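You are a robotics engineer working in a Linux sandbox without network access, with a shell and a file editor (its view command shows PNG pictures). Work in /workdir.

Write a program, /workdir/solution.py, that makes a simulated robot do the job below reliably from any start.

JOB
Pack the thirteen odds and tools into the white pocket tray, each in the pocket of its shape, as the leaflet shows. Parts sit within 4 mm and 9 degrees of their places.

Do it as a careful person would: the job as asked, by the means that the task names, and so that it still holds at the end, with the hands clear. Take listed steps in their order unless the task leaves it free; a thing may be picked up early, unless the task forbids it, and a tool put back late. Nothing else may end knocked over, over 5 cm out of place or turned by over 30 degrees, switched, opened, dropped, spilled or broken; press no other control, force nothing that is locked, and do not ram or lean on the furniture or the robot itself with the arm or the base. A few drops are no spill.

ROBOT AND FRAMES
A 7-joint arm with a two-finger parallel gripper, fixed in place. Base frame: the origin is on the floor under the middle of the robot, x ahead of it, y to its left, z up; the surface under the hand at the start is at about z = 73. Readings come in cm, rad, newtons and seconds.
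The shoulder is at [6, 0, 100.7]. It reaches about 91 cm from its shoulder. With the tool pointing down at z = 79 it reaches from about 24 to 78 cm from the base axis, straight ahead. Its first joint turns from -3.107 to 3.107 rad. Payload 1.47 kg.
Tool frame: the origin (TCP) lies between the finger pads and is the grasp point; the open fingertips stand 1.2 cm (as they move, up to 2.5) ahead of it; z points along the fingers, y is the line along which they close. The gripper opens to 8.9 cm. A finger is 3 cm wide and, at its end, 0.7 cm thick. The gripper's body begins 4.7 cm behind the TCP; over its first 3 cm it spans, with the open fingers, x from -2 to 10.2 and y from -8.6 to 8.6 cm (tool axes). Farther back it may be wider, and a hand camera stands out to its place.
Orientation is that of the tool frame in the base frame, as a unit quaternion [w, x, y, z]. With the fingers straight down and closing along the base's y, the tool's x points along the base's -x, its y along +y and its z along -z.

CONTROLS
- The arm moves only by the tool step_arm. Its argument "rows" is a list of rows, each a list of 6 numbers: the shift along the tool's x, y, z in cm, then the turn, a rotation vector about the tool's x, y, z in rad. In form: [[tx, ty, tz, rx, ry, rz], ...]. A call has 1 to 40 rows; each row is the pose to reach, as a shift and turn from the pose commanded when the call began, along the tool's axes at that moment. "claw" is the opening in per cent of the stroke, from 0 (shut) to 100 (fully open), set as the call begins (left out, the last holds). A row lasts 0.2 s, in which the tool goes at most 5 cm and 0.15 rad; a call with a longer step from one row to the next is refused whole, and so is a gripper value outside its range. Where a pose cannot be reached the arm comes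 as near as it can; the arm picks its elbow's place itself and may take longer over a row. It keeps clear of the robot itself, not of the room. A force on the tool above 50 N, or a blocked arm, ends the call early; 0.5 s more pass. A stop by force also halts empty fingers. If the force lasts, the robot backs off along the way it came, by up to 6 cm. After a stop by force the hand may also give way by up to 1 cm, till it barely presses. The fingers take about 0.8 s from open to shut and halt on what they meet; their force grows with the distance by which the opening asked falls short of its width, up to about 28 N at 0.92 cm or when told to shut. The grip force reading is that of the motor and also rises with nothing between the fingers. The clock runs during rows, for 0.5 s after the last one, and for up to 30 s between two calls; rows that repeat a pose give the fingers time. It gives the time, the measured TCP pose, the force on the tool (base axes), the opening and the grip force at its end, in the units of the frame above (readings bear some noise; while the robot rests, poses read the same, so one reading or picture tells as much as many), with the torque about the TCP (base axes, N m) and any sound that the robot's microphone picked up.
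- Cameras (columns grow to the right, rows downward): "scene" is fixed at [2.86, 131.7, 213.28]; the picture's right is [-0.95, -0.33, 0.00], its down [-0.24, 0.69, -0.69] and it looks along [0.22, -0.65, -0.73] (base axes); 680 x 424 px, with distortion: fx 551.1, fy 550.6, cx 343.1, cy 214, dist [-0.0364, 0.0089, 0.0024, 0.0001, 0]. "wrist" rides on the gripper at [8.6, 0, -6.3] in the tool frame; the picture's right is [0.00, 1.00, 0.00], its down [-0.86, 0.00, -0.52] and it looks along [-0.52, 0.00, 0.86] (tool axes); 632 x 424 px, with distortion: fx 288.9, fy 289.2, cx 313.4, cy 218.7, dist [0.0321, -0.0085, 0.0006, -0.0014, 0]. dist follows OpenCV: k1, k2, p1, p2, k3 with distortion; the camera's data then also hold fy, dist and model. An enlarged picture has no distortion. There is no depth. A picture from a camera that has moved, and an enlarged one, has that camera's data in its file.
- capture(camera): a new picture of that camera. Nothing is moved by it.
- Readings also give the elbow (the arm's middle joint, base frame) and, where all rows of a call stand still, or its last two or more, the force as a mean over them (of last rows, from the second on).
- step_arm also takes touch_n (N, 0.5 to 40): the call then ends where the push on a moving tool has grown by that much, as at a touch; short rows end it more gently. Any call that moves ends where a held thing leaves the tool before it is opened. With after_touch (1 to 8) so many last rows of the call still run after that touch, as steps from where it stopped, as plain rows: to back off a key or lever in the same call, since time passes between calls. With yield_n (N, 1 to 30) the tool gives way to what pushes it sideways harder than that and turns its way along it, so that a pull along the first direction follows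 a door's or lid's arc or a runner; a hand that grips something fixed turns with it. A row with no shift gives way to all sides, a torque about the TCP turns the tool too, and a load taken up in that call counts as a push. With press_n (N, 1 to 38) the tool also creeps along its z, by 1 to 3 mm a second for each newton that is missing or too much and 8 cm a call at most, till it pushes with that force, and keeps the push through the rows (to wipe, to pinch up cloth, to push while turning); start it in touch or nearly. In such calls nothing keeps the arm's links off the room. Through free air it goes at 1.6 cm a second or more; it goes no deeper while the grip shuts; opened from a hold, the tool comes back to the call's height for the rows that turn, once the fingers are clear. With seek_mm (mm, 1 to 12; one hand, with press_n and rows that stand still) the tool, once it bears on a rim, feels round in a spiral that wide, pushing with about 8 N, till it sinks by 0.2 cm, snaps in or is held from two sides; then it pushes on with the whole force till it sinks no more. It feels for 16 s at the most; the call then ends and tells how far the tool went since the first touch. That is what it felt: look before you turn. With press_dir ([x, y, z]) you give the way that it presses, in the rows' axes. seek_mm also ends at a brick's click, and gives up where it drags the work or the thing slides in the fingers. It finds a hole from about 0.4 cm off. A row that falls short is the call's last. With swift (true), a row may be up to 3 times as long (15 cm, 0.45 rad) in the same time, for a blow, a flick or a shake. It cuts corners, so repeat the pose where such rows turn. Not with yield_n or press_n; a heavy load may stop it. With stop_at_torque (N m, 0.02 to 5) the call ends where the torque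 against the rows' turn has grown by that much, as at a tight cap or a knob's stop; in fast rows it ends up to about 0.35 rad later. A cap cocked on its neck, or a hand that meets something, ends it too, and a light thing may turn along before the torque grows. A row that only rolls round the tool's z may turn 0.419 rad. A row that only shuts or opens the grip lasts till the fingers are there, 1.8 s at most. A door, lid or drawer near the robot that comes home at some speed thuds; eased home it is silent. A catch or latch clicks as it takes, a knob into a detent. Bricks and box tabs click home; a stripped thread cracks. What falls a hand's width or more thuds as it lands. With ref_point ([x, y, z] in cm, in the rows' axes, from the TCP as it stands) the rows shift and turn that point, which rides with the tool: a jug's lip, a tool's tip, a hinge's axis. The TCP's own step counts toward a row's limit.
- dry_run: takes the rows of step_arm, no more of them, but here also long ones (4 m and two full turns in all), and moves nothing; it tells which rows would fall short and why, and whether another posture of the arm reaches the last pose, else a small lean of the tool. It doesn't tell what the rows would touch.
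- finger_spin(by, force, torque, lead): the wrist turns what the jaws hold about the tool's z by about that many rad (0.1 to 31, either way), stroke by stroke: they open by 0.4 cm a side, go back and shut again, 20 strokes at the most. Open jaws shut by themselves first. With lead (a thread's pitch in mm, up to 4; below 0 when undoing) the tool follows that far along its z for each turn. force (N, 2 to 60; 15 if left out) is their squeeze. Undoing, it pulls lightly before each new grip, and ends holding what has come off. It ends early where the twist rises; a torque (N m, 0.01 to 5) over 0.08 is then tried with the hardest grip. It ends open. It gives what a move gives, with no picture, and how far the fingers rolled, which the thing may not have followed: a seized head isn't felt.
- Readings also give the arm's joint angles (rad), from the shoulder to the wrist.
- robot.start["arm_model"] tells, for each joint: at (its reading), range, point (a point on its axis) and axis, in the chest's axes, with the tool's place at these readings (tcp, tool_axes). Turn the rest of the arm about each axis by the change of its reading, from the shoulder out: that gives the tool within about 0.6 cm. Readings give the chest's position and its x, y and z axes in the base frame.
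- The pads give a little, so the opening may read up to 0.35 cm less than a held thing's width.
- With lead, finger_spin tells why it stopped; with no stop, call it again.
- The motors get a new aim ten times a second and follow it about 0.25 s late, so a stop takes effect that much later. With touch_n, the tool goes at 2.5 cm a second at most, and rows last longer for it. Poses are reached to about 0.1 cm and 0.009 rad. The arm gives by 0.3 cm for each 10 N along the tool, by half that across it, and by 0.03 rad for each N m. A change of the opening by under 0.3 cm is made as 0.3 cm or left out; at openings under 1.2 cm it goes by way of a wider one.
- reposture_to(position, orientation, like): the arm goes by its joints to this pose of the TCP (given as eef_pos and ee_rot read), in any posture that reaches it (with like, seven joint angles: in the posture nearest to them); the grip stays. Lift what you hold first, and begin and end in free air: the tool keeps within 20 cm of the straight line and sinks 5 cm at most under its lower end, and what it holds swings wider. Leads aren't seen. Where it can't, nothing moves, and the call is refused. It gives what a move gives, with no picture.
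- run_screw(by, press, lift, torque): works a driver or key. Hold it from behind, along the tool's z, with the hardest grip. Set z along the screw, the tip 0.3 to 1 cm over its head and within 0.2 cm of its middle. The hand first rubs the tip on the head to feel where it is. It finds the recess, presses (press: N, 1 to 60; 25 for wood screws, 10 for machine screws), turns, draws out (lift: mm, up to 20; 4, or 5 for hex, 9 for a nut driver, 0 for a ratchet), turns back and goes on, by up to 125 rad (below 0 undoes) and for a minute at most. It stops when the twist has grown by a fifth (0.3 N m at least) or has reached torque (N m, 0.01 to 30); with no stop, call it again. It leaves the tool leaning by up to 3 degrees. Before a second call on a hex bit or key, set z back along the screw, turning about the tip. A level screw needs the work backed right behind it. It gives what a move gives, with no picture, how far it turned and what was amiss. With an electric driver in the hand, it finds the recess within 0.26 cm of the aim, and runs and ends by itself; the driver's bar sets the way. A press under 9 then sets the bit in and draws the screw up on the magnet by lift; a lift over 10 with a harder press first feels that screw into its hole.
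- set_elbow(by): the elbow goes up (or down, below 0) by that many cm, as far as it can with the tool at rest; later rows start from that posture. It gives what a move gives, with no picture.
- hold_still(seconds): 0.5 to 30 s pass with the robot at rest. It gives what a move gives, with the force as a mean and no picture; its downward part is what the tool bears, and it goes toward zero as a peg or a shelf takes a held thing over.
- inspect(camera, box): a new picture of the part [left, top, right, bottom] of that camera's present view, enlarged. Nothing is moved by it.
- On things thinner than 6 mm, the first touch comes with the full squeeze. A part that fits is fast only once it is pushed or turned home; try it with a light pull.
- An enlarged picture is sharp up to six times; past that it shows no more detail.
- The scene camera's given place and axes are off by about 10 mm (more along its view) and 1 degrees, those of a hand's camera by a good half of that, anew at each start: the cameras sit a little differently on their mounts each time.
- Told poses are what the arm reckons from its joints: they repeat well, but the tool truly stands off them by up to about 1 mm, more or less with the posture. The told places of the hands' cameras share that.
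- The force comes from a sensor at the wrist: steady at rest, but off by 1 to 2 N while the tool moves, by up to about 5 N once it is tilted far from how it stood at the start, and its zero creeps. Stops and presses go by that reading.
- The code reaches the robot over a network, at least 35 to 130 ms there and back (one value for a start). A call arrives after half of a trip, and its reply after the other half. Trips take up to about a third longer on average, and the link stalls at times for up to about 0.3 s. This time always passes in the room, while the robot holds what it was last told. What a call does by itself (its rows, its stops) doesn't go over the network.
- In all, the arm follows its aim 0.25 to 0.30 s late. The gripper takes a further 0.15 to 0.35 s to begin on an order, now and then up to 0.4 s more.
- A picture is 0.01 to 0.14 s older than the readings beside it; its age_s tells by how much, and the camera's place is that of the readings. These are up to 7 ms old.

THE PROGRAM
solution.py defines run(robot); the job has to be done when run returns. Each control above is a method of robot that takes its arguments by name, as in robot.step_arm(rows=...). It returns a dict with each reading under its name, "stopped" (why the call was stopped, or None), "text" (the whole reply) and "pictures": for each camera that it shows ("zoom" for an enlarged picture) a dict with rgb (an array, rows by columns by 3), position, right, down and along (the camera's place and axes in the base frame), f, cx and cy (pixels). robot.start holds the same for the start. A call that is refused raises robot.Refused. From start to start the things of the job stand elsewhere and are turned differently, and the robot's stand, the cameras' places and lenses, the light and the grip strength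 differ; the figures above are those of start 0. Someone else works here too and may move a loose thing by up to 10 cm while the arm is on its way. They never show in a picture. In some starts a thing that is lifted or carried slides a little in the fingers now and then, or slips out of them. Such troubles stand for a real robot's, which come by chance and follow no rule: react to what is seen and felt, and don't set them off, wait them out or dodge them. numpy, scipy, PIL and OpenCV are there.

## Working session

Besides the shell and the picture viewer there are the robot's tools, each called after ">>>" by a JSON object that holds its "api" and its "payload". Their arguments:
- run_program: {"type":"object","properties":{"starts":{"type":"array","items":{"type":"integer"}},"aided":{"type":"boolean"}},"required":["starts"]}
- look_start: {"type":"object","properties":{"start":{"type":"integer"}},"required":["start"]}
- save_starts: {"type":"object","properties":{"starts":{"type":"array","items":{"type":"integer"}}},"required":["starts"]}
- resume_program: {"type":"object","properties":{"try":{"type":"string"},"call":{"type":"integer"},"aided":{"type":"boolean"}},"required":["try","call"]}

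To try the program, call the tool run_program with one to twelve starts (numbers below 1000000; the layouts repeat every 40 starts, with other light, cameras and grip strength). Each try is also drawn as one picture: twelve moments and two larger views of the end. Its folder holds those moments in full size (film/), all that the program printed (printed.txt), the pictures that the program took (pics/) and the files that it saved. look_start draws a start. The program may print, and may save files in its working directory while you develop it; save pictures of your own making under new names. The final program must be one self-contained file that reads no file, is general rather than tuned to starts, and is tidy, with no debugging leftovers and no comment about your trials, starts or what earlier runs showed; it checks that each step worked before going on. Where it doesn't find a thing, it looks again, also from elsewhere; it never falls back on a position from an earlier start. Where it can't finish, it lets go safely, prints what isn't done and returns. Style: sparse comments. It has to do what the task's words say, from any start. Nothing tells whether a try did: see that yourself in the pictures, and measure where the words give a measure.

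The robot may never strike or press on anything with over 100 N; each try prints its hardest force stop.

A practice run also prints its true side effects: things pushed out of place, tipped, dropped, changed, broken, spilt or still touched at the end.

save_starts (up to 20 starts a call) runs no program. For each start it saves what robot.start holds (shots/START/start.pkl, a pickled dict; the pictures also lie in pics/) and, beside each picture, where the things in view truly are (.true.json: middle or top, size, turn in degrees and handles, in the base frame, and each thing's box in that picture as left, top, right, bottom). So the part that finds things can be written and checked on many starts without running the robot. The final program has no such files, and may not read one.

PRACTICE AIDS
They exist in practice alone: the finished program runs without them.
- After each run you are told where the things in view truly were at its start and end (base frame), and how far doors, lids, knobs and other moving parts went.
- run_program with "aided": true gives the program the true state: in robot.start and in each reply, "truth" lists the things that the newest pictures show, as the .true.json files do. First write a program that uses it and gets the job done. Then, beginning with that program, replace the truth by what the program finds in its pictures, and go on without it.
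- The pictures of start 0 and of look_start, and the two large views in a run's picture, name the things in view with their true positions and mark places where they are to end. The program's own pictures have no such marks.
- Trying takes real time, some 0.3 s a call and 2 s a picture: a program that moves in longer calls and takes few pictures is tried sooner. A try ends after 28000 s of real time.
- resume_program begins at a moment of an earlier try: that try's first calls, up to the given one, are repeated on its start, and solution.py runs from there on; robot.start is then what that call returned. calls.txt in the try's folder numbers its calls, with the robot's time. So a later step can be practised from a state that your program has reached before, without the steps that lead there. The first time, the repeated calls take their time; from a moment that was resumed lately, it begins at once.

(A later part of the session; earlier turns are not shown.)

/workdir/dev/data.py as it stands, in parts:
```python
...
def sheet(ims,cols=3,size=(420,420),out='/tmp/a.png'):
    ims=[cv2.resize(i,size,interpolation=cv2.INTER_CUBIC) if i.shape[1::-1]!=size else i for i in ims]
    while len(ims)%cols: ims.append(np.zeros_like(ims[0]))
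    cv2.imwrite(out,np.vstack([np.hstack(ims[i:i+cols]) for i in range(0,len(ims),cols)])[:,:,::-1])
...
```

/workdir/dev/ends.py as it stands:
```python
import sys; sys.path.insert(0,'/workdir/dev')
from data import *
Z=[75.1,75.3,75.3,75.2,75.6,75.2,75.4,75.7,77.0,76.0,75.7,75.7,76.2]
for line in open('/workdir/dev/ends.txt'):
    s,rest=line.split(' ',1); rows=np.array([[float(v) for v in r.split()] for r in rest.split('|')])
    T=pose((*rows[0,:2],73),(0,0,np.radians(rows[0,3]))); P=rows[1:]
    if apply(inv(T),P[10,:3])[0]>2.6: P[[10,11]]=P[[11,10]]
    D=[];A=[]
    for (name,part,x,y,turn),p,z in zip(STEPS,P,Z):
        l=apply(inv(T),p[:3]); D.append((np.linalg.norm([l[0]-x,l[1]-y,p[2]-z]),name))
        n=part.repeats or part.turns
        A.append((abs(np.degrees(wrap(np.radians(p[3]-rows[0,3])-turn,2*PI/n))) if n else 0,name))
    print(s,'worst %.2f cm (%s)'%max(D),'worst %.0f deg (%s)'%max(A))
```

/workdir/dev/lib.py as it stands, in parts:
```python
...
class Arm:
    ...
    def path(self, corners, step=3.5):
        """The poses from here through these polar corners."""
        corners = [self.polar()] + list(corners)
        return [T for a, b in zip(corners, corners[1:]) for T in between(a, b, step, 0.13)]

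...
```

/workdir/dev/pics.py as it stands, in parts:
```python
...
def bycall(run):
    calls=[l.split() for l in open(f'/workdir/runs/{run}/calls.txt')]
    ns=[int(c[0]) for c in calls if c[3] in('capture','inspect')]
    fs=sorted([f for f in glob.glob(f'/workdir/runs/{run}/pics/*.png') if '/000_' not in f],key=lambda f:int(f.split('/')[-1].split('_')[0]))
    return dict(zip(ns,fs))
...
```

>>> {"api": "run_program", "payload": {"starts": [342,343,344,345,346,347,348,349,350,351]}}

```text
start 342: the program ran to its end; ended at 536 s after 440 calls; force stops 0; side effects: none; picture: runs/060_start342/film.png
truly, at the start (base frame, cm): white pocket tray middle [44.7, -10.5, 74.1], turned -90.0 degrees; green screwdriver middle [54.2, 25.3, 74.2], turned -178.0 degrees; short red brush middle [38.7, -47.0, 73.9], turned -3.0 degrees; blue marker middle [47.9, 12.7, 74.0], turned -157.0 degrees; porcelain fuse holder middle [45.2, -38.3, 74.2], turned 92.0 degrees; orange timer middle [32.5, -38.0, 74.5], turned -133.0 degrees; round black buzzer middle [58.0, -35.1, 74.0], turned -2.0 degrees; white phone charger middle [33.8, 15.6, 74.4], turned -67.0 degrees; yellow transformer middle [59.2, -46.2, 74.8], turned -36.0 degrees; dark red scent bottle middle [60.7, 3.1, 76.4], turned 145.0 degrees; teal block battery middle [47.0, 20.2, 75.4], turned 177.0 degrees; tall blue capacitor middle [61.3, -12.2, 75.1], turned -79.0 degrees; tall blue capacitor middle [27.5, -27.0, 75.1], turned 8.0 degrees; round silver motor middle [27.6, -8.7, 75.6], turned 34.0 degrees; leaflet middle [81.0, -8.7, 86.3], turned -88.0 degrees
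truly, at the end (base frame, cm): white pocket tray middle [44.8, -10.5, 74.1], turned -90.0 degrees; green screwdriver middle [36.6, -4.4, 75.1], turned -91.0 degrees; short red brush middle [40.7, -17.4, 75.3], turned -90.0 degrees; blue marker middle [40.8, -3.1, 75.3], turned -90.0 degrees; porcelain fuse holder middle [36.5, -20.1, 75.2], turned 90.0 degrees; orange timer middle [46.1, 0.3, 75.6], turned -120.0 degrees; round black buzzer middle [46.0, -7.1, 75.2], turned -2.0 degrees; white phone charger middle [46.0, -14.6, 75.4], turned -90.0 degrees; yellow transformer middle [45.9, -21.7, 75.7], turned -90.0 degrees; dark red scent bottle middle [52.3, 0.5, 77.0], turned -90.0 degrees; teal block battery middle [52.2, -5.5, 76.0], turned 0.0 degrees; tall blue capacitor middle [52.2, -10.7, 75.7], turned -92.0 degrees; tall blue capacitor middle [52.2, -15.9, 75.7], turned 85.0 degrees; round silver motor middle [52.1, -21.8, 76.2], turned 34.0 degrees; leaflet middle [81.0, -8.7, 86.3], turned -88.0 degrees

start 343: the program ran to its end; ended at 543 s after 415 calls; force stops 0; side effects: none; picture: runs/060_start343/film.png
truly, at the start (base frame, cm): white pocket tray middle [52.8, 26.0, 74.1], turned -44.0 degrees; green screwdriver middle [30.3, 37.3, 74.2], turned 49.0 degrees; short red brush middle [79.5, 16.9, 73.9], turned 112.0 degrees; blue marker middle [42.2, 51.8, 74.0], turned 24.0 degrees; porcelain fuse holder middle [74.3, 4.8, 74.2], turned 35.0 degrees; orange timer middle [64.2, 1.6, 74.5], turned 84.0 degrees; round black buzzer middle [65.3, -11.8, 74.0], turned -166.0 degrees; white phone charger middle [16.9, 44.2, 74.4], turned 5.0 degrees; yellow transformer middle [70.1, 13.7, 74.8], turned 108.0 degrees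; dark red scent bottle middle [62.9, 37.5, 76.4], turned 115.0 degrees; teal block battery middle [44.6, 8.8, 75.4], turned -144.0 degrees; tall blue capacitor middle [19.9, 35.1, 75.1], turned 5.0 degrees; tall blue capacitor middle [73.8, -3.8, 75.1], turned -109.0 degrees; round silver motor middle [31.5, 21.9, 75.6], turned -150.0 degrees; stub aerial middle [13.8, 52.0, 76.5], turned -45.0 degrees; white radio knob middle [9.5, 59.0, 73.9], turned -45.0 degrees
truly, at the end (base frame, cm): white pocket tray middle [52.8, 26.0, 74.1], turned -44.0 degrees; green screwdriver middle [42.7, 24.4, 75.1], turned -44.0 degrees; short red brush middle [55.0, 18.3, 75.3], turned -44.0 degrees; blue marker middle [44.7, 28.4, 75.3], turned -44.0 degrees; porcelain fuse holder middle [53.9, 13.5, 75.2], turned 135.0 degrees; orange timer middle [45.9, 34.5, 75.6], turned 76.0 degrees; round black buzzer middle [51.3, 29.4, 75.2], turned -164.0 degrees; white phone charger middle [56.6, 24.2, 75.4], turned -44.0 degrees; yellow transformer middle [61.7, 19.1, 75.7], turned 136.0 degrees; dark red scent bottle middle [50.1, 39.1, 77.0], turned 136.0 degrees; teal block battery middle [54.3, 34.9, 76.0], turned 46.0 degrees; tall blue capacitor middle [61.8, 27.7, 75.7], turned -45.0 degrees; tall blue capacitor middle [58.1, 31.4, 75.7], turned -43.0 degrees; round silver motor middle [66.1, 23.6, 76.2], turned -150.0 degrees; leaflet middle [75.7, 49.3, 86.3], turned -54.0 degrees; stub aerial middle [13.8, 52.0, 76.5], turned -45.0 degrees

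start 344: the program ran to its end; ended at 562 s after 432 calls; force stops 0; side effects: none; picture: runs/060_start344/film.png
truly, at the start (base frame, cm): white pocket tray middle [54.6, 32.3, 74.1], turned 136.0 degrees; green screwdriver middle [28.8, 64.4, 74.2], turned -130.0 degrees; short red brush middle [73.6, 10.8, 73.9], turned 83.0 degrees; blue marker middle [15.9, 49.9, 74.0], turned 150.0 degrees; porcelain fuse holder middle [64.5, 5.9, 74.2], turned -32.0 degrees; orange timer middle [51.8, 5.5, 74.5], turned 117.0 degrees; round black buzzer middle [46.9, 12.4, 74.0], turned -57.0 degrees; white phone charger middle [35.1, 59.2, 74.4], turned 165.0 degrees; yellow transformer middle [33.2, 20.3, 74.8], turned 81.0 degrees; dark red scent bottle middle [29.7, 34.2, 76.4], turned 156.0 degrees; teal block battery middle [24.6, 29.0, 75.4], turned 152.0 degrees; tall blue capacitor middle [42.0, 51.4, 75.1], turned -87.0 degrees; tall blue capacitor middle [74.7, 24.4, 75.1], turned 29.0 degrees; round silver motor middle [28.4, 46.8, 75.6], turned 83.0 degrees; stub aerial middle [6.7, 59.0, 76.5], turned -45.0 degrees; brass thumb nut middle [-3.9, 61.2, 73.7], turned -45.0 degrees
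truly, at the end (base frame, cm): white pocket tray middle [54.7, 32.3, 74.1], turned 136.0 degrees; green screwdriver middle [64.6, 34.1, 75.1], turned 135.0 degrees; short red brush middle [52.6, 39.9, 75.3], turned 136.0 degrees; blue marker middle [62.8, 29.9, 75.3], turned 136.0 degrees; porcelain fuse holder middle [53.6, 44.8, 75.2], turned 136.0 degrees; orange timer middle [61.5, 23.9, 75.6], turned 106.0 degrees; round black buzzer middle [56.5, 29.0, 75.2], turned -57.0 degrees; white phone charger middle [51.0, 34.3, 75.4], turned 135.0 degrees; yellow transformer middle [45.8, 39.3, 75.7], turned 136.0 degrees; dark red scent bottle middle [57.4, 19.4, 77.0], turned 136.0 degrees; teal block battery middle [53.2, 23.4, 76.0], turned -134.0 degrees; tall blue capacitor middle [45.9, 30.7, 75.7], turned -44.0 degrees; tall blue capacitor middle [49.5, 26.9, 75.7], turned -45.0 degrees; round silver motor middle [41.5, 34.8, 76.2], turned 67.0 degrees; leaflet middle [70.8, 51.5, 86.3], turned -46.0 degrees

start 345: the program ran to its end; ended at 554 s after 433 calls; force stops 0; side effects: none; picture: runs/060_start345/film.png
truly, at the start (base frame, cm): white pocket tray middle [51.8, 22.5, 74.1], turned -40.0 degrees; green screwdriver middle [33.5, 43.9, 74.2], turned 47.0 degrees; short red brush middle [64.9, -12.4, 73.9], turned 113.0 degrees; blue marker middle [43.7, 51.6, 74.0], turned -50.0 degrees; porcelain fuse holder middle [64.4, 1.2, 74.2], turned 162.0 degrees; orange timer middle [75.0, 10.4, 74.5], turned 21.0 degrees; round black buzzer middle [83.1, 20.0, 74.0], turned -152.0 degrees; white phone charger middle [21.2, 33.6, 74.4], turned -82.0 degrees; yellow transformer middle [38.9, 10.0, 74.8], turned 16.0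 degrees; dark red scent bottle middle [11.0, 36.5, 76.4], turned 132.0 degrees; teal block battery middle [30.8, 20.6, 75.4], turned -156.0 degrees; tall blue capacitor middle [55.3, 40.6, 75.1], turned -123.0 degrees; tall blue capacitor middle [73.9, -1.1, 75.1], turned 102.0 degrees; round silver motor middle [29.3, 32.0, 75.6], turned -36.0 degrees; stub aerial middle [10.3, 48.4, 76.5], turned -45.0 degrees; radio front shell middle [18.0, 63.3, 75.2], turned -45.0 degrees
truly, at the end (base frame, cm): white pocket tray middle [51.8, 22.5, 74.1], turned -40.0 degrees; green screwdriver middle [41.9, 20.2, 75.1], turned -39.0 degrees; short red brush middle [54.5, 15.1, 75.3], turned -39.0 degrees; blue marker middle [43.5, 24.3, 75.3], turned -40.0 degrees; porcelain fuse holder middle [53.8, 10.0, 75.2], turned 140.0 degrees; orange timer middle [44.3, 30.3, 75.6], turned 20.0 degrees; round black buzzer middle [50.0, 25.6, 75.2], turned -149.0 degrees; white phone charger middle [55.6, 20.8, 75.4], turned -40.0 degrees; yellow transformer middle [61.1, 16.2, 75.7], turned -41.0 degrees; dark red scent bottle middle [48.3, 35.3, 77.0], turned 139.0 degrees; teal block battery middle [52.7, 31.5, 76.0], turned 50.0 degrees; tall blue capacitor middle [60.5, 24.8, 75.7], turned -39.0 degrees; tall blue capacitor middle [56.7, 28.2, 75.7], turned 137.0 degrees; round silver motor middle [65.2, 21.0, 76.2], turned -31.0 degrees; leaflet middle [72.0, 45.8, 86.3], turned -40.0 degrees

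start 346: the program ran to its end; ended at 566 s after 426 calls; force stops 0; side effects: none; picture: runs/060_start346/film.png
truly, at the start (base frame, cm): white pocket tray middle [50.6, 20.9, 74.1], turned -45.0 degrees; green screwdriver middle [19.8, 33.6, 74.2], turned 65.0 degrees; short red brush middle [66.0, -8.0, 73.9], turned 44.0 degrees; blue marker middle [47.9, 51.4, 74.0], turned 112.0 degrees; porcelain fuse holder middle [40.6, 5.0, 74.2], turned 60.0 degrees; orange timer middle [65.8, 4.3, 74.5], turned -138.0 degrees; round black buzzer middle [74.1, 9.1, 74.0], turned -94.0 degrees; white phone charger middle [32.5, 13.0, 74.4], turned -103.0 degrees; yellow transformer middle [83.5, 10.6, 74.8], turned -68.0 degrees; dark red scent bottle middle [53.1, 40.6, 76.4], turned 143.0 degrees; teal block battery middle [9.1, 39.3, 75.4], turned 164.0 degrees; tall blue capacitor middle [31.8, 51.7, 75.1], turned -129.0 degrees; tall blue capacitor middle [54.4, -4.6, 75.1], turned 146.0 degrees; round silver motor middle [35.7, 42.4, 75.6], turned -93.0 degrees
truly, at the end (base frame, cm): white pocket tray middle [50.6, 20.9, 74.1], turned -45.0 degrees; green screwdriver middle [40.4, 19.3, 75.1], turned -46.0 degrees; short red brush middle [52.9, 13.0, 75.3], turned -45.0 degrees; blue marker middle [42.5, 23.4, 75.3], turned -45.0 degrees; porcelain fuse holder middle [51.6, 8.4, 75.2], turned -45.0 degrees; orange timer middle [43.8, 29.3, 75.6], turned -136.0 degrees; round black buzzer middle [48.9, 24.3, 75.2], turned -94.0 degrees; white phone charger middle [54.4, 18.9, 75.4], turned -45.0 degrees; yellow transformer middle [59.4, 13.9, 75.7], turned -45.0 degrees; dark red scent bottle middle [48.0, 33.9, 77.0],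 turned 135.0 degrees; teal block battery middle [52.2, 29.8, 76.0], turned 45.0 degrees; tall blue capacitor middle [55.9, 26.2, 75.7], turned -45.0 degrees; tall blue capacitor middle [59.5, 22.4, 75.7], turned 133.0 degrees; round silver motor middle [63.8, 18.2, 76.2], turned -93.0 degrees; leaflet middle [79.2, 36.2, 86.3], turned -43.0 degrees

start 347: the program ran to its end; ended at 521 s after 415 calls; force stops 0; side effects: none; picture: runs/060_start347/film.png
truly, at the start (base frame, cm): white pocket tray middle [49.4, 30.9, 74.1], turned -45.0 degrees; green screwdriver middle [38.8, 60.0, 74.2], turned 125.0 degrees; short red brush middle [77.4, 7.3, 73.9], turned 57.0 degrees; blue marker middle [22.7, 35.9, 74.0], turned -143.0 degrees; porcelain fuse holder middle [68.9, 16.4, 74.2], turned 86.0 degrees; orange timer middle [64.9, 8.8, 74.5], turned -138.0 degrees; round black buzzer middle [78.7, 24.2, 74.0], turned 67.0 degrees; white phone charger middle [10.3, 43.5, 74.4], turned -106.0 degrees; yellow transformer middle [69.5, 33.4, 74.8], turned 98.0 degrees; dark red scent bottle middle [14.7, 38.0, 76.4], turned -160.0 degrees; teal block battery middle [23.4, 49.9, 75.4], turned -130.0 degrees; tall blue capacitor middle [40.2, 50.8, 75.1], turned 132.0 degrees; tall blue capacitor middle [68.0, -6.4, 75.1], turned 117.0 degrees; round silver motor middle [35.7, 18.3, 75.6], turned 31.0 degrees; stub aerial middle [10.3, 55.5, 76.5], turned -45.0 degrees; white radio knob middle [6.0, 62.6, 73.9], turned -45.0 degrees
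truly, at the end (base frame, cm): white pocket tray middle [49.4, 30.9, 74.1], turned -45.0 degrees; green screwdriver middle [39.4, 29.4, 75.1], turned -44.0 degrees; short red brush middle [51.6, 23.1, 75.3], turned -44.0 degrees; blue marker middle [41.3, 33.2, 75.3], turned -44.0 degrees; porcelain fuse holder middle [50.4, 18.4, 75.2], turned 136.0 degrees; orange timer middle [42.5, 39.3, 75.6], turned -135.0 degrees; round black buzzer middle [47.7, 34.2, 75.2], turned 68.0 degrees; white phone charger middle [53.1, 29.0, 75.4], turned -45.0 degrees; yellow transformer middle [58.2, 23.8, 75.7], turned 135.0 degrees; dark red scent bottle middle [46.8, 44.0, 77.0], turned 135.0 degrees; teal block battery middle [50.9, 39.9, 76.0], turned 45.0 degrees; tall blue capacitor middle [54.5, 36.2, 75.7], turned 136.0 degrees; tall blue capacitor middle [58.2, 32.6, 75.7], turned 135.0 degrees; round silver motor middle [62.6, 28.3, 76.2], turned 32.0 degrees; leaflet middle [74.1, 51.6, 86.3], turned -41.0 degrees; stub aerial middle [10.3, 55.5, 76.5], turned -45.0 degrees

start 348: the program ran to its end; ended at 532 s after 434 calls; force stops 0; side effects: none; picture: runs/060_start348/film.png
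truly, at the start (base frame, cm): white pocket tray middle [44.7, 26.4, 74.1], turned -45.0 degrees; green screwdriver middle [25.7, 44.1, 74.2], turned -57.0 degrees; short red brush middle [59.1, 35.5, 73.9], turned -52.0 degrees; blue marker middle [41.9, 62.4, 74.0], turned -74.0 degrees; porcelain fuse holder middle [35.7, 9.2, 74.2], turned 125.0 degrees; orange timer middle [68.8, 20.9, 74.5], turned 130.0 degrees; round black buzzer middle [58.2, -6.7, 74.0], turned -42.0 degrees; white phone charger middle [20.2, 36.1, 74.4], turned -2.0 degrees; yellow transformer middle [50.4, -1.1, 74.8], turned -144.0 degrees; dark red scent bottle middle [20.9, 25.3, 76.4], turned -14.0 degrees; teal block battery middle [14.8, 41.2, 75.4], turned 9.0 degrees; tall blue capacitor middle [8.5, 51.4, 75.1], turned -66.0 degrees; tall blue capacitor middle [63.0, -2.4, 75.1], turned 139.0 degrees; round silver motor middle [6.9, 41.3, 75.6], turned 69.0 degrees; stub aerial middle [3.2, 55.5, 76.5], turned -45.0 degrees
truly, at the end (base frame, cm): white pocket tray middle [44.7, 26.4, 74.1], turned -45.0 degrees; green screwdriver middle [34.8, 24.7, 75.1], turned -45.0 degrees; short red brush middle [46.9, 18.7, 75.3], turned -45.0 degrees; blue marker middle [36.6, 28.9, 75.3], turned -45.0 degrees; porcelain fuse holder middle [45.8, 13.9, 75.2], turned 135.0 degrees; orange timer middle [38.0, 34.9, 75.6], turned 135.0 degrees; round black buzzer middle [43.2, 29.9, 75.2], turned -41.0 degrees; white phone charger middle [48.5, 24.5, 75.4], turned -45.0 degrees; yellow transformer middle [53.6, 19.4, 75.7], turned 135.0 degrees; dark red scent bottle middle [42.2, 39.5, 77.0], turned -45.0 degrees; teal block battery middle [46.3, 35.5, 76.0], turned 45.0 degrees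; tall blue capacitor middle [53.6, 28.2, 75.7], turned -45.0 degrees; tall blue capacitor middle [49.9, 31.8, 75.7], turned 135.0 degrees; round silver motor middle [57.9, 23.8, 76.2], turned 69.0 degrees; leaflet middle [69.4, 46.8, 86.3], turned -42.0 degrees

start 349: the program ran to its end; ended at 526 s after 405 calls; force stops 0; side effects: none; picture: runs/060_start349/film.png
truly, at the start (base frame, cm): white pocket tray middle [51.0, 27.4, 74.1], turned -42.0 degrees; green screwdriver middle [17.0, 44.9, 74.2], turned -36.0 degrees; short red brush middle [66.3, 4.8, 73.9], turned -148.0 degrees; blue marker middle [30.8, 57.7, 74.0], turned -117.0 degrees; porcelain fuse holder middle [69.0, -4.7, 74.2], turned 49.0 degrees; orange timer middle [72.4, 17.8, 74.5], turned -67.0 degrees; round black buzzer middle [68.3, 32.7, 74.0], turned 54.0 degrees; white phone charger middle [40.5, 13.6, 74.4], turned 25.0 degrees; yellow transformer middle [83.9, 26.4, 74.8], turned -23.0 degrees; dark red scent bottle middle [44.8, 52.0, 76.4], turned -58.0 degrees; teal block battery middle [38.1, 48.4, 75.4], turned 73.0 degrees; tall blue capacitor middle [62.5, 39.8, 75.1], turned -131.0 degrees; tall blue capacitor middle [52.2, 0.9, 75.1], turned -23.0 degrees; round silver motor middle [57.8, 44.7, 75.6], turned 30.0 degrees; stub aerial middle [10.3, 55.5, 76.5], turned -45.0 degrees; white radio knob middle [6.0, 62.6, 73.9], turned -45.0 degrees
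truly, at the end (base frame, cm): white pocket tray middle [51.0, 27.4, 74.1], turned -42.0 degrees; green screwdriver middle [41.1, 25.2, 75.2], turned -42.0 degrees; short red brush middle [53.5, 19.9, 75.3], turned -42.0 degrees; blue marker middle [42.7, 29.4, 75.3], turned -42.0 degrees; porcelain fuse holder middle [52.6, 15.1, 75.2], turned -42.0 degrees; orange timer middle [43.6, 35.4, 75.6], turned -72.0 degrees; round black buzzer middle [49.2, 30.7, 75.2], turned 58.0 degrees; white phone charger middle [54.8, 25.8, 75.4], turned -42.0 degrees; yellow transformer middle [60.2, 20.8, 75.7], turned -42.0 degrees; dark red scent bottle middle [47.7, 40.2, 77.0], turned -41.0 degrees; teal block battery middle [52.1, 36.4, 76.0], turned 48.0 degrees; tall blue capacitor middle [56.0, 33.1, 75.7], turned -40.0 degrees; tall blue capacitor middle [59.9, 29.6, 75.7], turned -44.0 degrees; round silver motor middle [64.3, 25.5, 76.2], turned 33.0 degrees; leaflet middle [67.9, 56.2, 86.3], turned -42.0 degrees

start 350: the program ran to its end; ended at 527 s after 406 calls; force stops 0; side effects: none; picture: runs/060_start350/film.png
truly, at the start (base frame, cm): white pocket tray middle [48.1, 25.1, 74.1], turned -43.0 degrees; green screwdriver middle [34.5, 53.3, 74.2], turned 52.0 degrees; short red brush middle [77.2, 20.8, 73.9], turned 179.0 degrees; blue marker middle [30.6, 16.2, 74.0], turned -29.0 degrees; porcelain fuse holder middle [71.3, -3.2, 74.2], turned 130.0 degrees; orange timer middle [66.4, 14.4, 74.5], turned 28.0 degrees; round black buzzer middle [40.2, 9.4, 74.0], turned -76.0 degrees; white phone charger middle [14.3, 47.8, 74.4], turned -13.0 degrees; yellow transformer middle [66.9, 28.2, 74.8], turned 50.0 degrees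; dark red scent bottle middle [40.7, 46.3, 76.4], turned -167.0 degrees; teal block battery middle [27.6, 39.2, 75.4], turned -148.0 degrees; tall blue capacitor middle [63.5, 33.1, 75.1], turned -178.0 degrees; tall blue capacitor middle [72.0, 11.3, 75.1], turned -135.0 degrees; round silver motor middle [17.3, 38.0, 75.6], turned -59.0 degrees; stub aerial middle [6.7, 52.0, 76.5], turned -45.0 degrees; radio front shell middle [14.5, 66.8, 75.2], turned -45.0 degrees
truly, at the end (base frame, cm): white pocket tray middle [48.1, 25.1, 74.1], turned -43.0 degrees; green screwdriver middle [38.1, 23.3, 75.1], turned -43.0 degrees; short red brush middle [50.4, 17.4, 75.3], turned -43.0 degrees; blue marker middle [39.9, 27.3, 75.3], turned -43.0 degrees; porcelain fuse holder middle [49.4, 12.5, 75.2], turned 137.0 degrees; orange timer middle [41.1, 33.4, 75.6], turned -43.0 degrees; round black buzzer middle [46.5, 28.4, 75.2], turned -75.0 degrees; white phone charger middle [51.9, 23.2, 75.4], turned -44.0 degrees; yellow transformer middle [57.1, 18.1, 75.7], turned 136.0 degrees; dark red scent bottle middle [45.2, 37.9, 77.0], turned 136.0 degrees; teal block battery middle [49.5, 33.9, 76.0], turned 46.0 degrees; tall blue capacitor middle [53.2, 30.3, 75.7], turned 135.0 degrees; tall blue capacitor middle [57.1, 26.9, 75.7], turned -47.0 degrees; round silver motor middle [61.4, 22.7, 76.2], turned -57.0 degrees; leaflet middle [65.4, 51.4, 86.3], turned -45.0 degrees

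start 351: the program ran to its end; ended at 563 s after 423 calls; force stops 0; side effects: none; picture: runs/060_start351/film.png
truly, at the start (base frame, cm): white pocket tray middle [45.1, 24.6, 74.1], turned -41.0 degrees; green screwdriver middle [15.3, 30.9, 74.2], turned 136.0 degrees; short red brush middle [74.0, 18.7, 73.9], turned 31.0 degrees; blue marker middle [55.9, 39.7, 74.0], turned 141.0 degrees; porcelain fuse holder middle [54.8, 2.1, 74.2], turned 164.0 degrees; orange timer middle [55.9, -9.5, 74.5], turned -166.0 degrees; round black buzzer middle [61.9, 8.2, 74.0], turned 147.0 degrees; white phone charger middle [33.6, 13.2, 74.4], turned -61.0 degrees; yellow transformer middle [39.3, 5.9, 74.8], turned 48.0 degrees; dark red scent bottle middle [41.2, 50.6, 76.4], turned -119.0 degrees; teal block battery middle [22.9, 41.1, 75.4], turned 129.0 degrees; tall blue capacitor middle [23.5, 49.5, 75.1], turned -146.0 degrees; tall blue capacitor middle [51.1, -2.8, 75.1], turned 149.0 degrees; round silver motor middle [39.6, 56.6, 75.6], turned 40.0 degrees; leaflet middle [72.1, 48.5, 86.3], turned -49.0 degrees; stub aerial middle [6.7, 52.0, 76.5], turned -45.0 degrees
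truly, at the end (base frame, cm): white pocket tray middle [45.1, 24.7, 74.1], turned -41.0 degrees; green screwdriver middle [35.1, 22.5, 75.1], turned -41.0 degrees; short red brush middle [47.8, 17.0, 75.3], turned -41.0 degrees; blue marker middle [36.9, 26.5, 75.3], turned -41.0 degrees; porcelain fuse holder middle [46.9, 12.3, 75.2], turned 139.0 degrees; orange timer middle [37.8, 32.7, 75.6], turned -161.0 degrees; round black buzzer middle [43.4, 28.0, 75.2], turned 151.0 degrees; white phone charger middle [48.9, 22.9, 75.4], turned -41.0 degrees; yellow transformer middle [54.3, 18.3, 75.7], turned -41.0 degrees; dark red scent bottle middle [41.7, 37.6, 77.0], turned -41.0 degrees; teal block battery middle [46.1, 33.6, 76.0], turned 49.0 degrees; tall blue capacitor middle [49.9, 30.3, 75.7], turned -43.0 degrees; tall blue capacitor middle [54.0, 26.9, 75.7], turned 141.0 degrees; round silver motor middle [58.5, 23.0, 76.2], turned 43.0 degrees; leaflet middle [72.1, 48.5, 86.3], turned -49.0 degrees
```

```bash
cd /workdir && tail -1 dev/ends.txt && cat >> dev/ends.txt <<'E'
342 44.8 -10.5 74.1 -90|36.6 -4.4 75.1 -91|40.7 -17.4 75.3 -90|40.8 -3.1 75.3 -90|36.5 -20.1 75.2 90|46.1 0.3 75.6 -120|46.0 -7.1 75.2 -2|46.0 -14.6 75.4 -90|45.9 -21.7 75.7 -90|52.3 0.5 77.0 -90|52.2 -5.5 76.0 0|52.2 -10.7 75.7 -92|52.2 -15.9 75.7 85|52.1 -21.8 76.2 34
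343 52.8 26.0 74.1 -44|42.7 24.4 75.1 -44|55.0 18.3 75.3 -44|44.7 28.4 75.3 -44|53.9 13.5 75.2 135|45.9 34.5 75.6 76|51.3 29.4 75.2 -164|56.6 24.2 75.4 -44|61.7 19.1 75.7 136|50.1 39.1 77.0 136|54.3 34.9 76.0 46|61.8 27.7 75.7 -45|58.1 31.4 75.7 -43|66.1 23.6 76.2 -150
344 54.7 32.3 74.1 136|64.6 34.1 75.1 135|52.6 39.9 75.3 136|62.8 29.9 75.3 136|53.6 44.8 75.2 136|61.5 23.9 75.6 106|56.5 29.0 75.2 -57|51.0 34.3 75.4 135|45.8 39.3 75.7 136|57.4 19.4 77.0 136|53.2 23.4 76.0 -134|45.9 30.7 75.7 -44|49.5 26.9 75.7 -45|41.5 34.8 76.2 67
345 51.8 22.5 74.1 -40|41.9 20.2 75.1 -39|54.5 15.1 75.3 -39|43.5 24.3 75.3 -40|53.8 10.0 75.2 140|44.3 30.3 75.6 20|50.0 25.6 75.2 -149|55.6 20.8 75.4 -40|61.1 16.2 75.7 -41|48.3 35.3 77.0 139|52.7 31.5 76.0 50|60.5 24.8 75.7 -39|56.7 28.2 75.7 137|65.2 21.0 76.2 -31
346 50.6 20.9 74.1 -45|40.4 19.3 75.1 -46|52.9 13.0 75.3 -45|42.5 23.4 75.3 -45|51.6 8.4 75.2 -45|43.8 29.3 75.6 -136|48.9 24.3 75.2 -94|54.4 18.9 75.4 -45|59.4 13.9 75.7 -45|48.0 33.9 77.0 135|52.2 29.8 76.0 45|55.9 26.2 75.7 -45|59.5 22.4 75.7 133|63.8 18.2 76.2 -93
347 49.4 30.9 74.1 -45|39.4 29.4 75.1 -44|51.6 23.1 75.3 -44|41.3 33.2 75.3 -44|50.4 18.4 75.2 136|42.5 39.3 75.6 -135|47.7 34.2 75.2 68|53.1 29.0 75.4 -45|58.2 23.8 75.7 135|46.8 44.0 77.0 135|50.9 39.9 76.0 45|54.5 36.2 75.7 136|58.2 32.6 75.7 135|62.6 28.3 76.2 32
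348 44.7 26.4 74.1 -45|34.8 24.7 75.1 -45|46.9 18.7 75.3 -45|36.6 28.9 75.3 -45|45.8 13.9 75.2 135|38.0 34.9 75.6 135|43.2 29.9 75.2 -41|48.5 24.5 75.4 -45|53.6 19.4 75.7 135|42.2 39.5 77.0 -45|46.3 35.5 76.0 45|53.6 28.2 75.7 -45|49.9 31.8 75.7 135|57.9 23.8 76.2 69
349 51.0 27.4 74.1 -42|41.1 25.2 75.2 -42|53.5 19.9 75.3 -42|42.7 29.4 75.3 -42|52.6 15.1 75.2 -42|43.6 35.4 75.6 -72|49.2 30.7 75.2 58|54.8 25.8 75.4 -42|60.2 20.8 75.7 -42|47.7 40.2 77.0 -41|52.1 36.4 76.0 48|56.0 33.1 75.7 -40|59.9 29.6 75.7 -44|64.3 25.5 76.2 33
350 48.1 25.1 74.1 -43|38.1 23.3 75.1 -43|50.4 17.4 75.3 -43|39.9 27.3 75.3 -43|49.4 12.5 75.2 137|41.1 33.4 75.6 -43|46.5 28.4 75.2 -75|51.9 23.2 75.4 -44|57.1 18.1 75.7 136|45.2 37.9 77.0 136|49.5 33.9 76.0 46|53.2 30.3 75.7 135|57.1 26.9 75.7 -47|61.4 22.7 76.2 -57
351 45.1 24.7 74.1 -41|35.1 22.5 75.1 -41|47.8 17.0 75.3 -41|36.9 26.5 75.3 -41|46.9 12.3 75.2 139|37.8 32.7 75.6 -161|43.4 28.0 75.2 151|48.9 22.9 75.4 -41|54.3 18.3 75.7 -41|41.7 37.6 77.0 -41|46.1 33.6 76.0 49|49.9 30.3 75.7 -43|54.0 26.9 75.7 141|58.5 23.0 76.2 43
E
python dev/ends.py | tail -10; cat runs/060*/printed.txt | head; cat dev/seq.py; python dev/seq.py 060
```

```text
341 39.9 38.4 74.1 -41|30.0 36.3 75.1 -40|42.7 30.7 75.3 -41|31.6 40.3 75.3 -41|41.8 25.9 75.2 -41|32.5 46.4 75.6 -41|38.2 41.5 75.2 157|43.8 36.8 75.4 -41|49.1 32.1 75.7 -40|36.4 51.3 77.0 139|40.8 47.5 76.0 49|44.7 44.0 75.7 -45|48.8 40.7 75.7 138|53.2 36.7 76.2 114
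342 worst 0.20 cm (second capacitor) worst 5 deg (second capacitor)
343 worst 0.21 cm (buzzer) worst 1 deg (second capacitor)
344 worst 0.21 cm (brush) worst 1 deg (first capacitor)
345 worst 0.19 cm (brush) worst 3 deg (first capacitor)
346 worst 0.22 cm (brush) worst 2 deg (second capacitor)
347 worst 0.18 cm (second capacitor) worst 1 deg (fuse holder)
348 worst 0.24 cm (second capacitor) worst 0 deg (timer)
349 worst 0.21 cm (timer) worst 2 deg (second capacitor)
350 worst 0.24 cm (transformer) worst 4 deg (second capacitor)
351 worst 0.18 cm (buzzer) worst 2 deg (first capacitor)
import sys,glob
for r in sorted(glob.glob(f'/workdir/runs/{sys.argv[1]}*')):
    calls=[l.split() for l in open(r+'/calls.txt')]
    segs=[];cur=None
    for c in calls:
        k={'step_arm':'s','capture':'c','dry_run':'d','set_elbow':'e','inspect':'i','reposture_to':'R'}.get(c[3],'?')
        if k=='e' or cur is None: cur=[int(c[0]),''];segs.append(cur)
        cur[1]+=k
    print(r[-3:],len(segs)-3,'attempts;',' '.join(f'{n}:{len(s)}' for n,s in segs[1:]))
342 14 attempts; 2:2 4:24 28:27 55:30 85:26 111:25 136:32 168:37 205:31 236:27 263:49 312:29 341:30 371:36 407:27 434:7
343 14 attempts; 2:2 4:24 28:27 55:27 82:25 107:25 132:31 163:28 191:39 230:25 255:31 286:31 317:32 349:33 382:27 409:7
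344 15 attempts; 2:2 4:24 28:27 55:27 82:28 110:26 136:16 152:34 186:31 217:29 246:27 273:35 308:31 339:31 370:30 400:26 426:7
345 14 attempts; 2:2 4:24 28:25 53:40 93:25 118:26 144:31 175:27 202:31 233:27 260:37 297:29 326:32 358:43 401:26 427:7
346 14 attempts; 2:2 4:24 28:27 55:28 83:25 108:26 134:40 174:25 199:29 228:28 256:29 285:32 317:33 350:45 395:25 420:7
347 14 attempts; 2:2 4:24 28:27 55:27 82:28 110:25 135:30 165:27 192:31 223:25 248:40 288:32 320:30 350:32 382:27 409:7
348 15 attempts; 2:2 4:24 28:25 53:25 78:24 102:25 127:28 155:30 185:25 210:29 239:27 266:39 305:29 334:33 367:33 400:28 428:7
349 14 attempts; 2:2 4:24 28:27 55:25 80:28 108:28 136:32 168:25 193:29 222:27 249:30 279:31 310:30 340:34 374:25 399:7
350 14 attempts; 2:2 4:24 28:25 53:27 80:27 107:27 134:40 174:25 199:31 230:25 255:30 285:29 314:30 344:30 374:26 400:7
351 14 attempts; 2:2 4:24 28:27 55:27 82:25 107:25 132:32 164:25 189:30 219:27 246:36 282:29 311:45 356:36 392:25 417:7
```

```bash
cd /workdir && ls runs/060_start344 && sed -n 136,156p runs/060_start344/calls.txt | cut -c1-160; grep -l -i "left the tool" runs/060*/*.txt; cat dev/pics.py; ls runs/060_start344/pics | sed -n 28,50p
```

```text
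calls.txt
film
film.png
pics
printed.txt
solution.py
136 214.0 s set_elbow
137 214.6 s dry_run
138 214.7 s dry_run
139 219.3 s step_arm
140 219.5 s capture
141 219.7 s inspect
142 220.2 s dry_run
143 221.5 s step_arm
144 221.6 s capture
145 223.3 s step_arm
146 223.5 s capture
147 224.4 s step_arm
148 226.7 s step_arm
149 228.9 s step_arm
150 231.0 s step_arm
151 233.3 s step_arm
152 234.2 s set_elbow
153 234.6 s dry_run
154 234.8 s dry_run
155 237.2 s step_arm
156 237.4 s capture
"""sheet of a clean run's pictures by call number: pics.py RUN n1 n2 ..."""
import sys; sys.path.insert(0,'/workdir/dev')
from data import *
def bycall(run):
    calls=[l.split() for l in open(f'/workdir/runs/{run}/calls.txt')]
    ns=[int(c[0]) for c in calls if c[3] in('capture','inspect')]
    fs=sorted([f for f in glob.glob(f'/workdir/runs/{run}/pics/*.png') if '/000_' not in f],key=lambda f:int(f.split('/')[-1].split('_')[0]))
    return dict(zip(ns,fs))
if __name__=='__main__':
    F=bycall(sys.argv[1]); ims=[]
    for n in map(int,sys.argv[2:]):
        im=cv2.imread(F[n])[:,:,::-1].copy(); cv2.putText(im,str(n),(4,26),0,0.9,(255,255,0),2); ims.append(im)
    sheet(ims,4,(380,255))
033_wrist.png
040_wrist.json
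040_wrist.png
042_wrist.json
042_wrist.png
047_wrist.json
047_wrist.png
055_wrist.json
055_wrist.png
057_wrist.json
057_wrist.png
063_wrist.json
063_wrist.png
067_wrist.json
067_wrist.png
073_wrist.json
073_wrist.png
075_wrist.json
075_wrist.png
080_wrist.json
080_wrist.png
087_wrist.json
087_wrist.png
```

View /workdir/runs/060_start344/film.png

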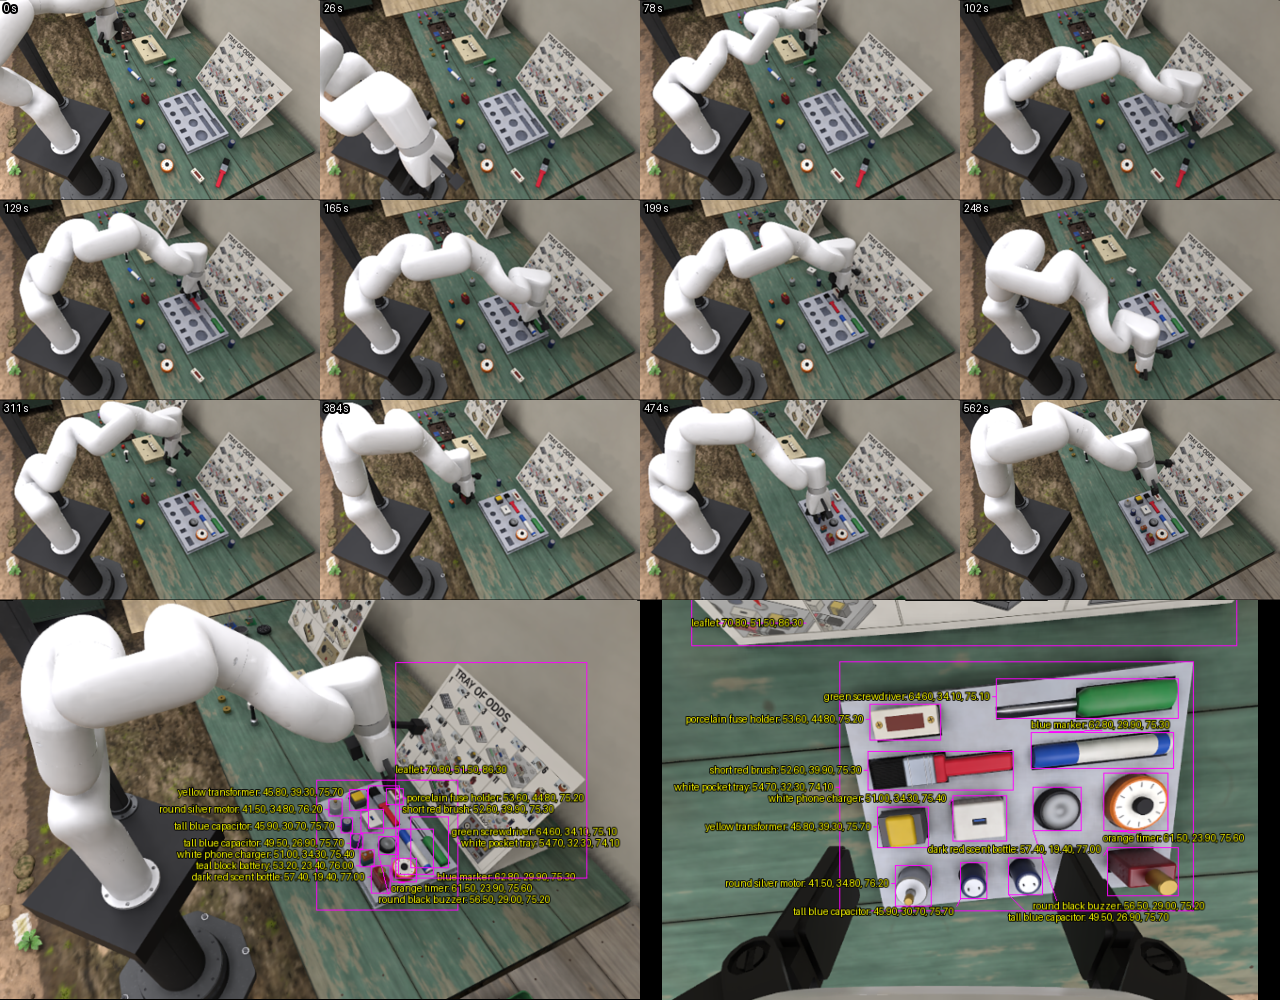

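```bash
cd /workdir && python - <<'E'
import sys; sys.path.insert(0,'dev')
from pics import *
def caps(run,a,b): return [n for n in bycall(run) if a<=n<b]
ims=[]
for run,a,b in (('060_start344',144,162),('060_start342',263,300)):
    F=bycall(run); ns=caps(run,a,b); print(run,ns)
    for n in ns[:12]:
        im=cv2.imread(F[n])[:,:,::-1].copy(); cv2.putText(im,f'{run[-3:]}:{n}',(4,30),0,1.0,(255,255,0),2); ims.append(im)
sheet(ims,5,(300,201))
for run,a,b in (('060_start342',263,312),('060_start346',350,395),('060_start351',311,356),('060_start345',358,401),('060_start345',53,93),('060_start346',134,174),('060_start347',248,288),('060_start350',134,174),('060_start343',191,230),('060_start348',266,305)):
    calls=[l.split() for l in open(f'runs/{run}/calls.txt')]
    print(run,a,''.join({'step_arm':'s','capture':'c','dry_run':'d','set_elbow':'e','inspect':'i','reposture_to':'R'}[c[3]] for c in calls if a<=int(c[0])<b))
E
```

```text
060_start344 [144, 146, 156, 160, 161]
060_start342 [267, 269, 273, 289, 291, 295, 299]
060_start342 263 eddscscssscdssdssssssssssscscssscssscssscsssscdsc
060_start346 350 eddscidscscssscdssdscscssscssscssscssssscdsci
060_start351 311 eddsciddscscssscdssdscscssscssscssscsssscdsci
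060_start345 358 eddsciddscscssscsdscscssscssscssscsssscdsci
060_start345 53 eddscscssscdssdscscssscssscssscssssscdsc
060_start346 134 eddscidscscddscidscscssscsdscscsssscdsci
060_start347 248 eddscscssscdssdsssssssssscscssscsssscdsc
060_start350 134 eddscidscscddscidscscssscsdscscsssscdsci
060_start343 191 eddscidscscddscidscscssscsdscscsssscdsc
060_start348 266 eddscscssscdssdssssssssscscssscsssscdsc
```

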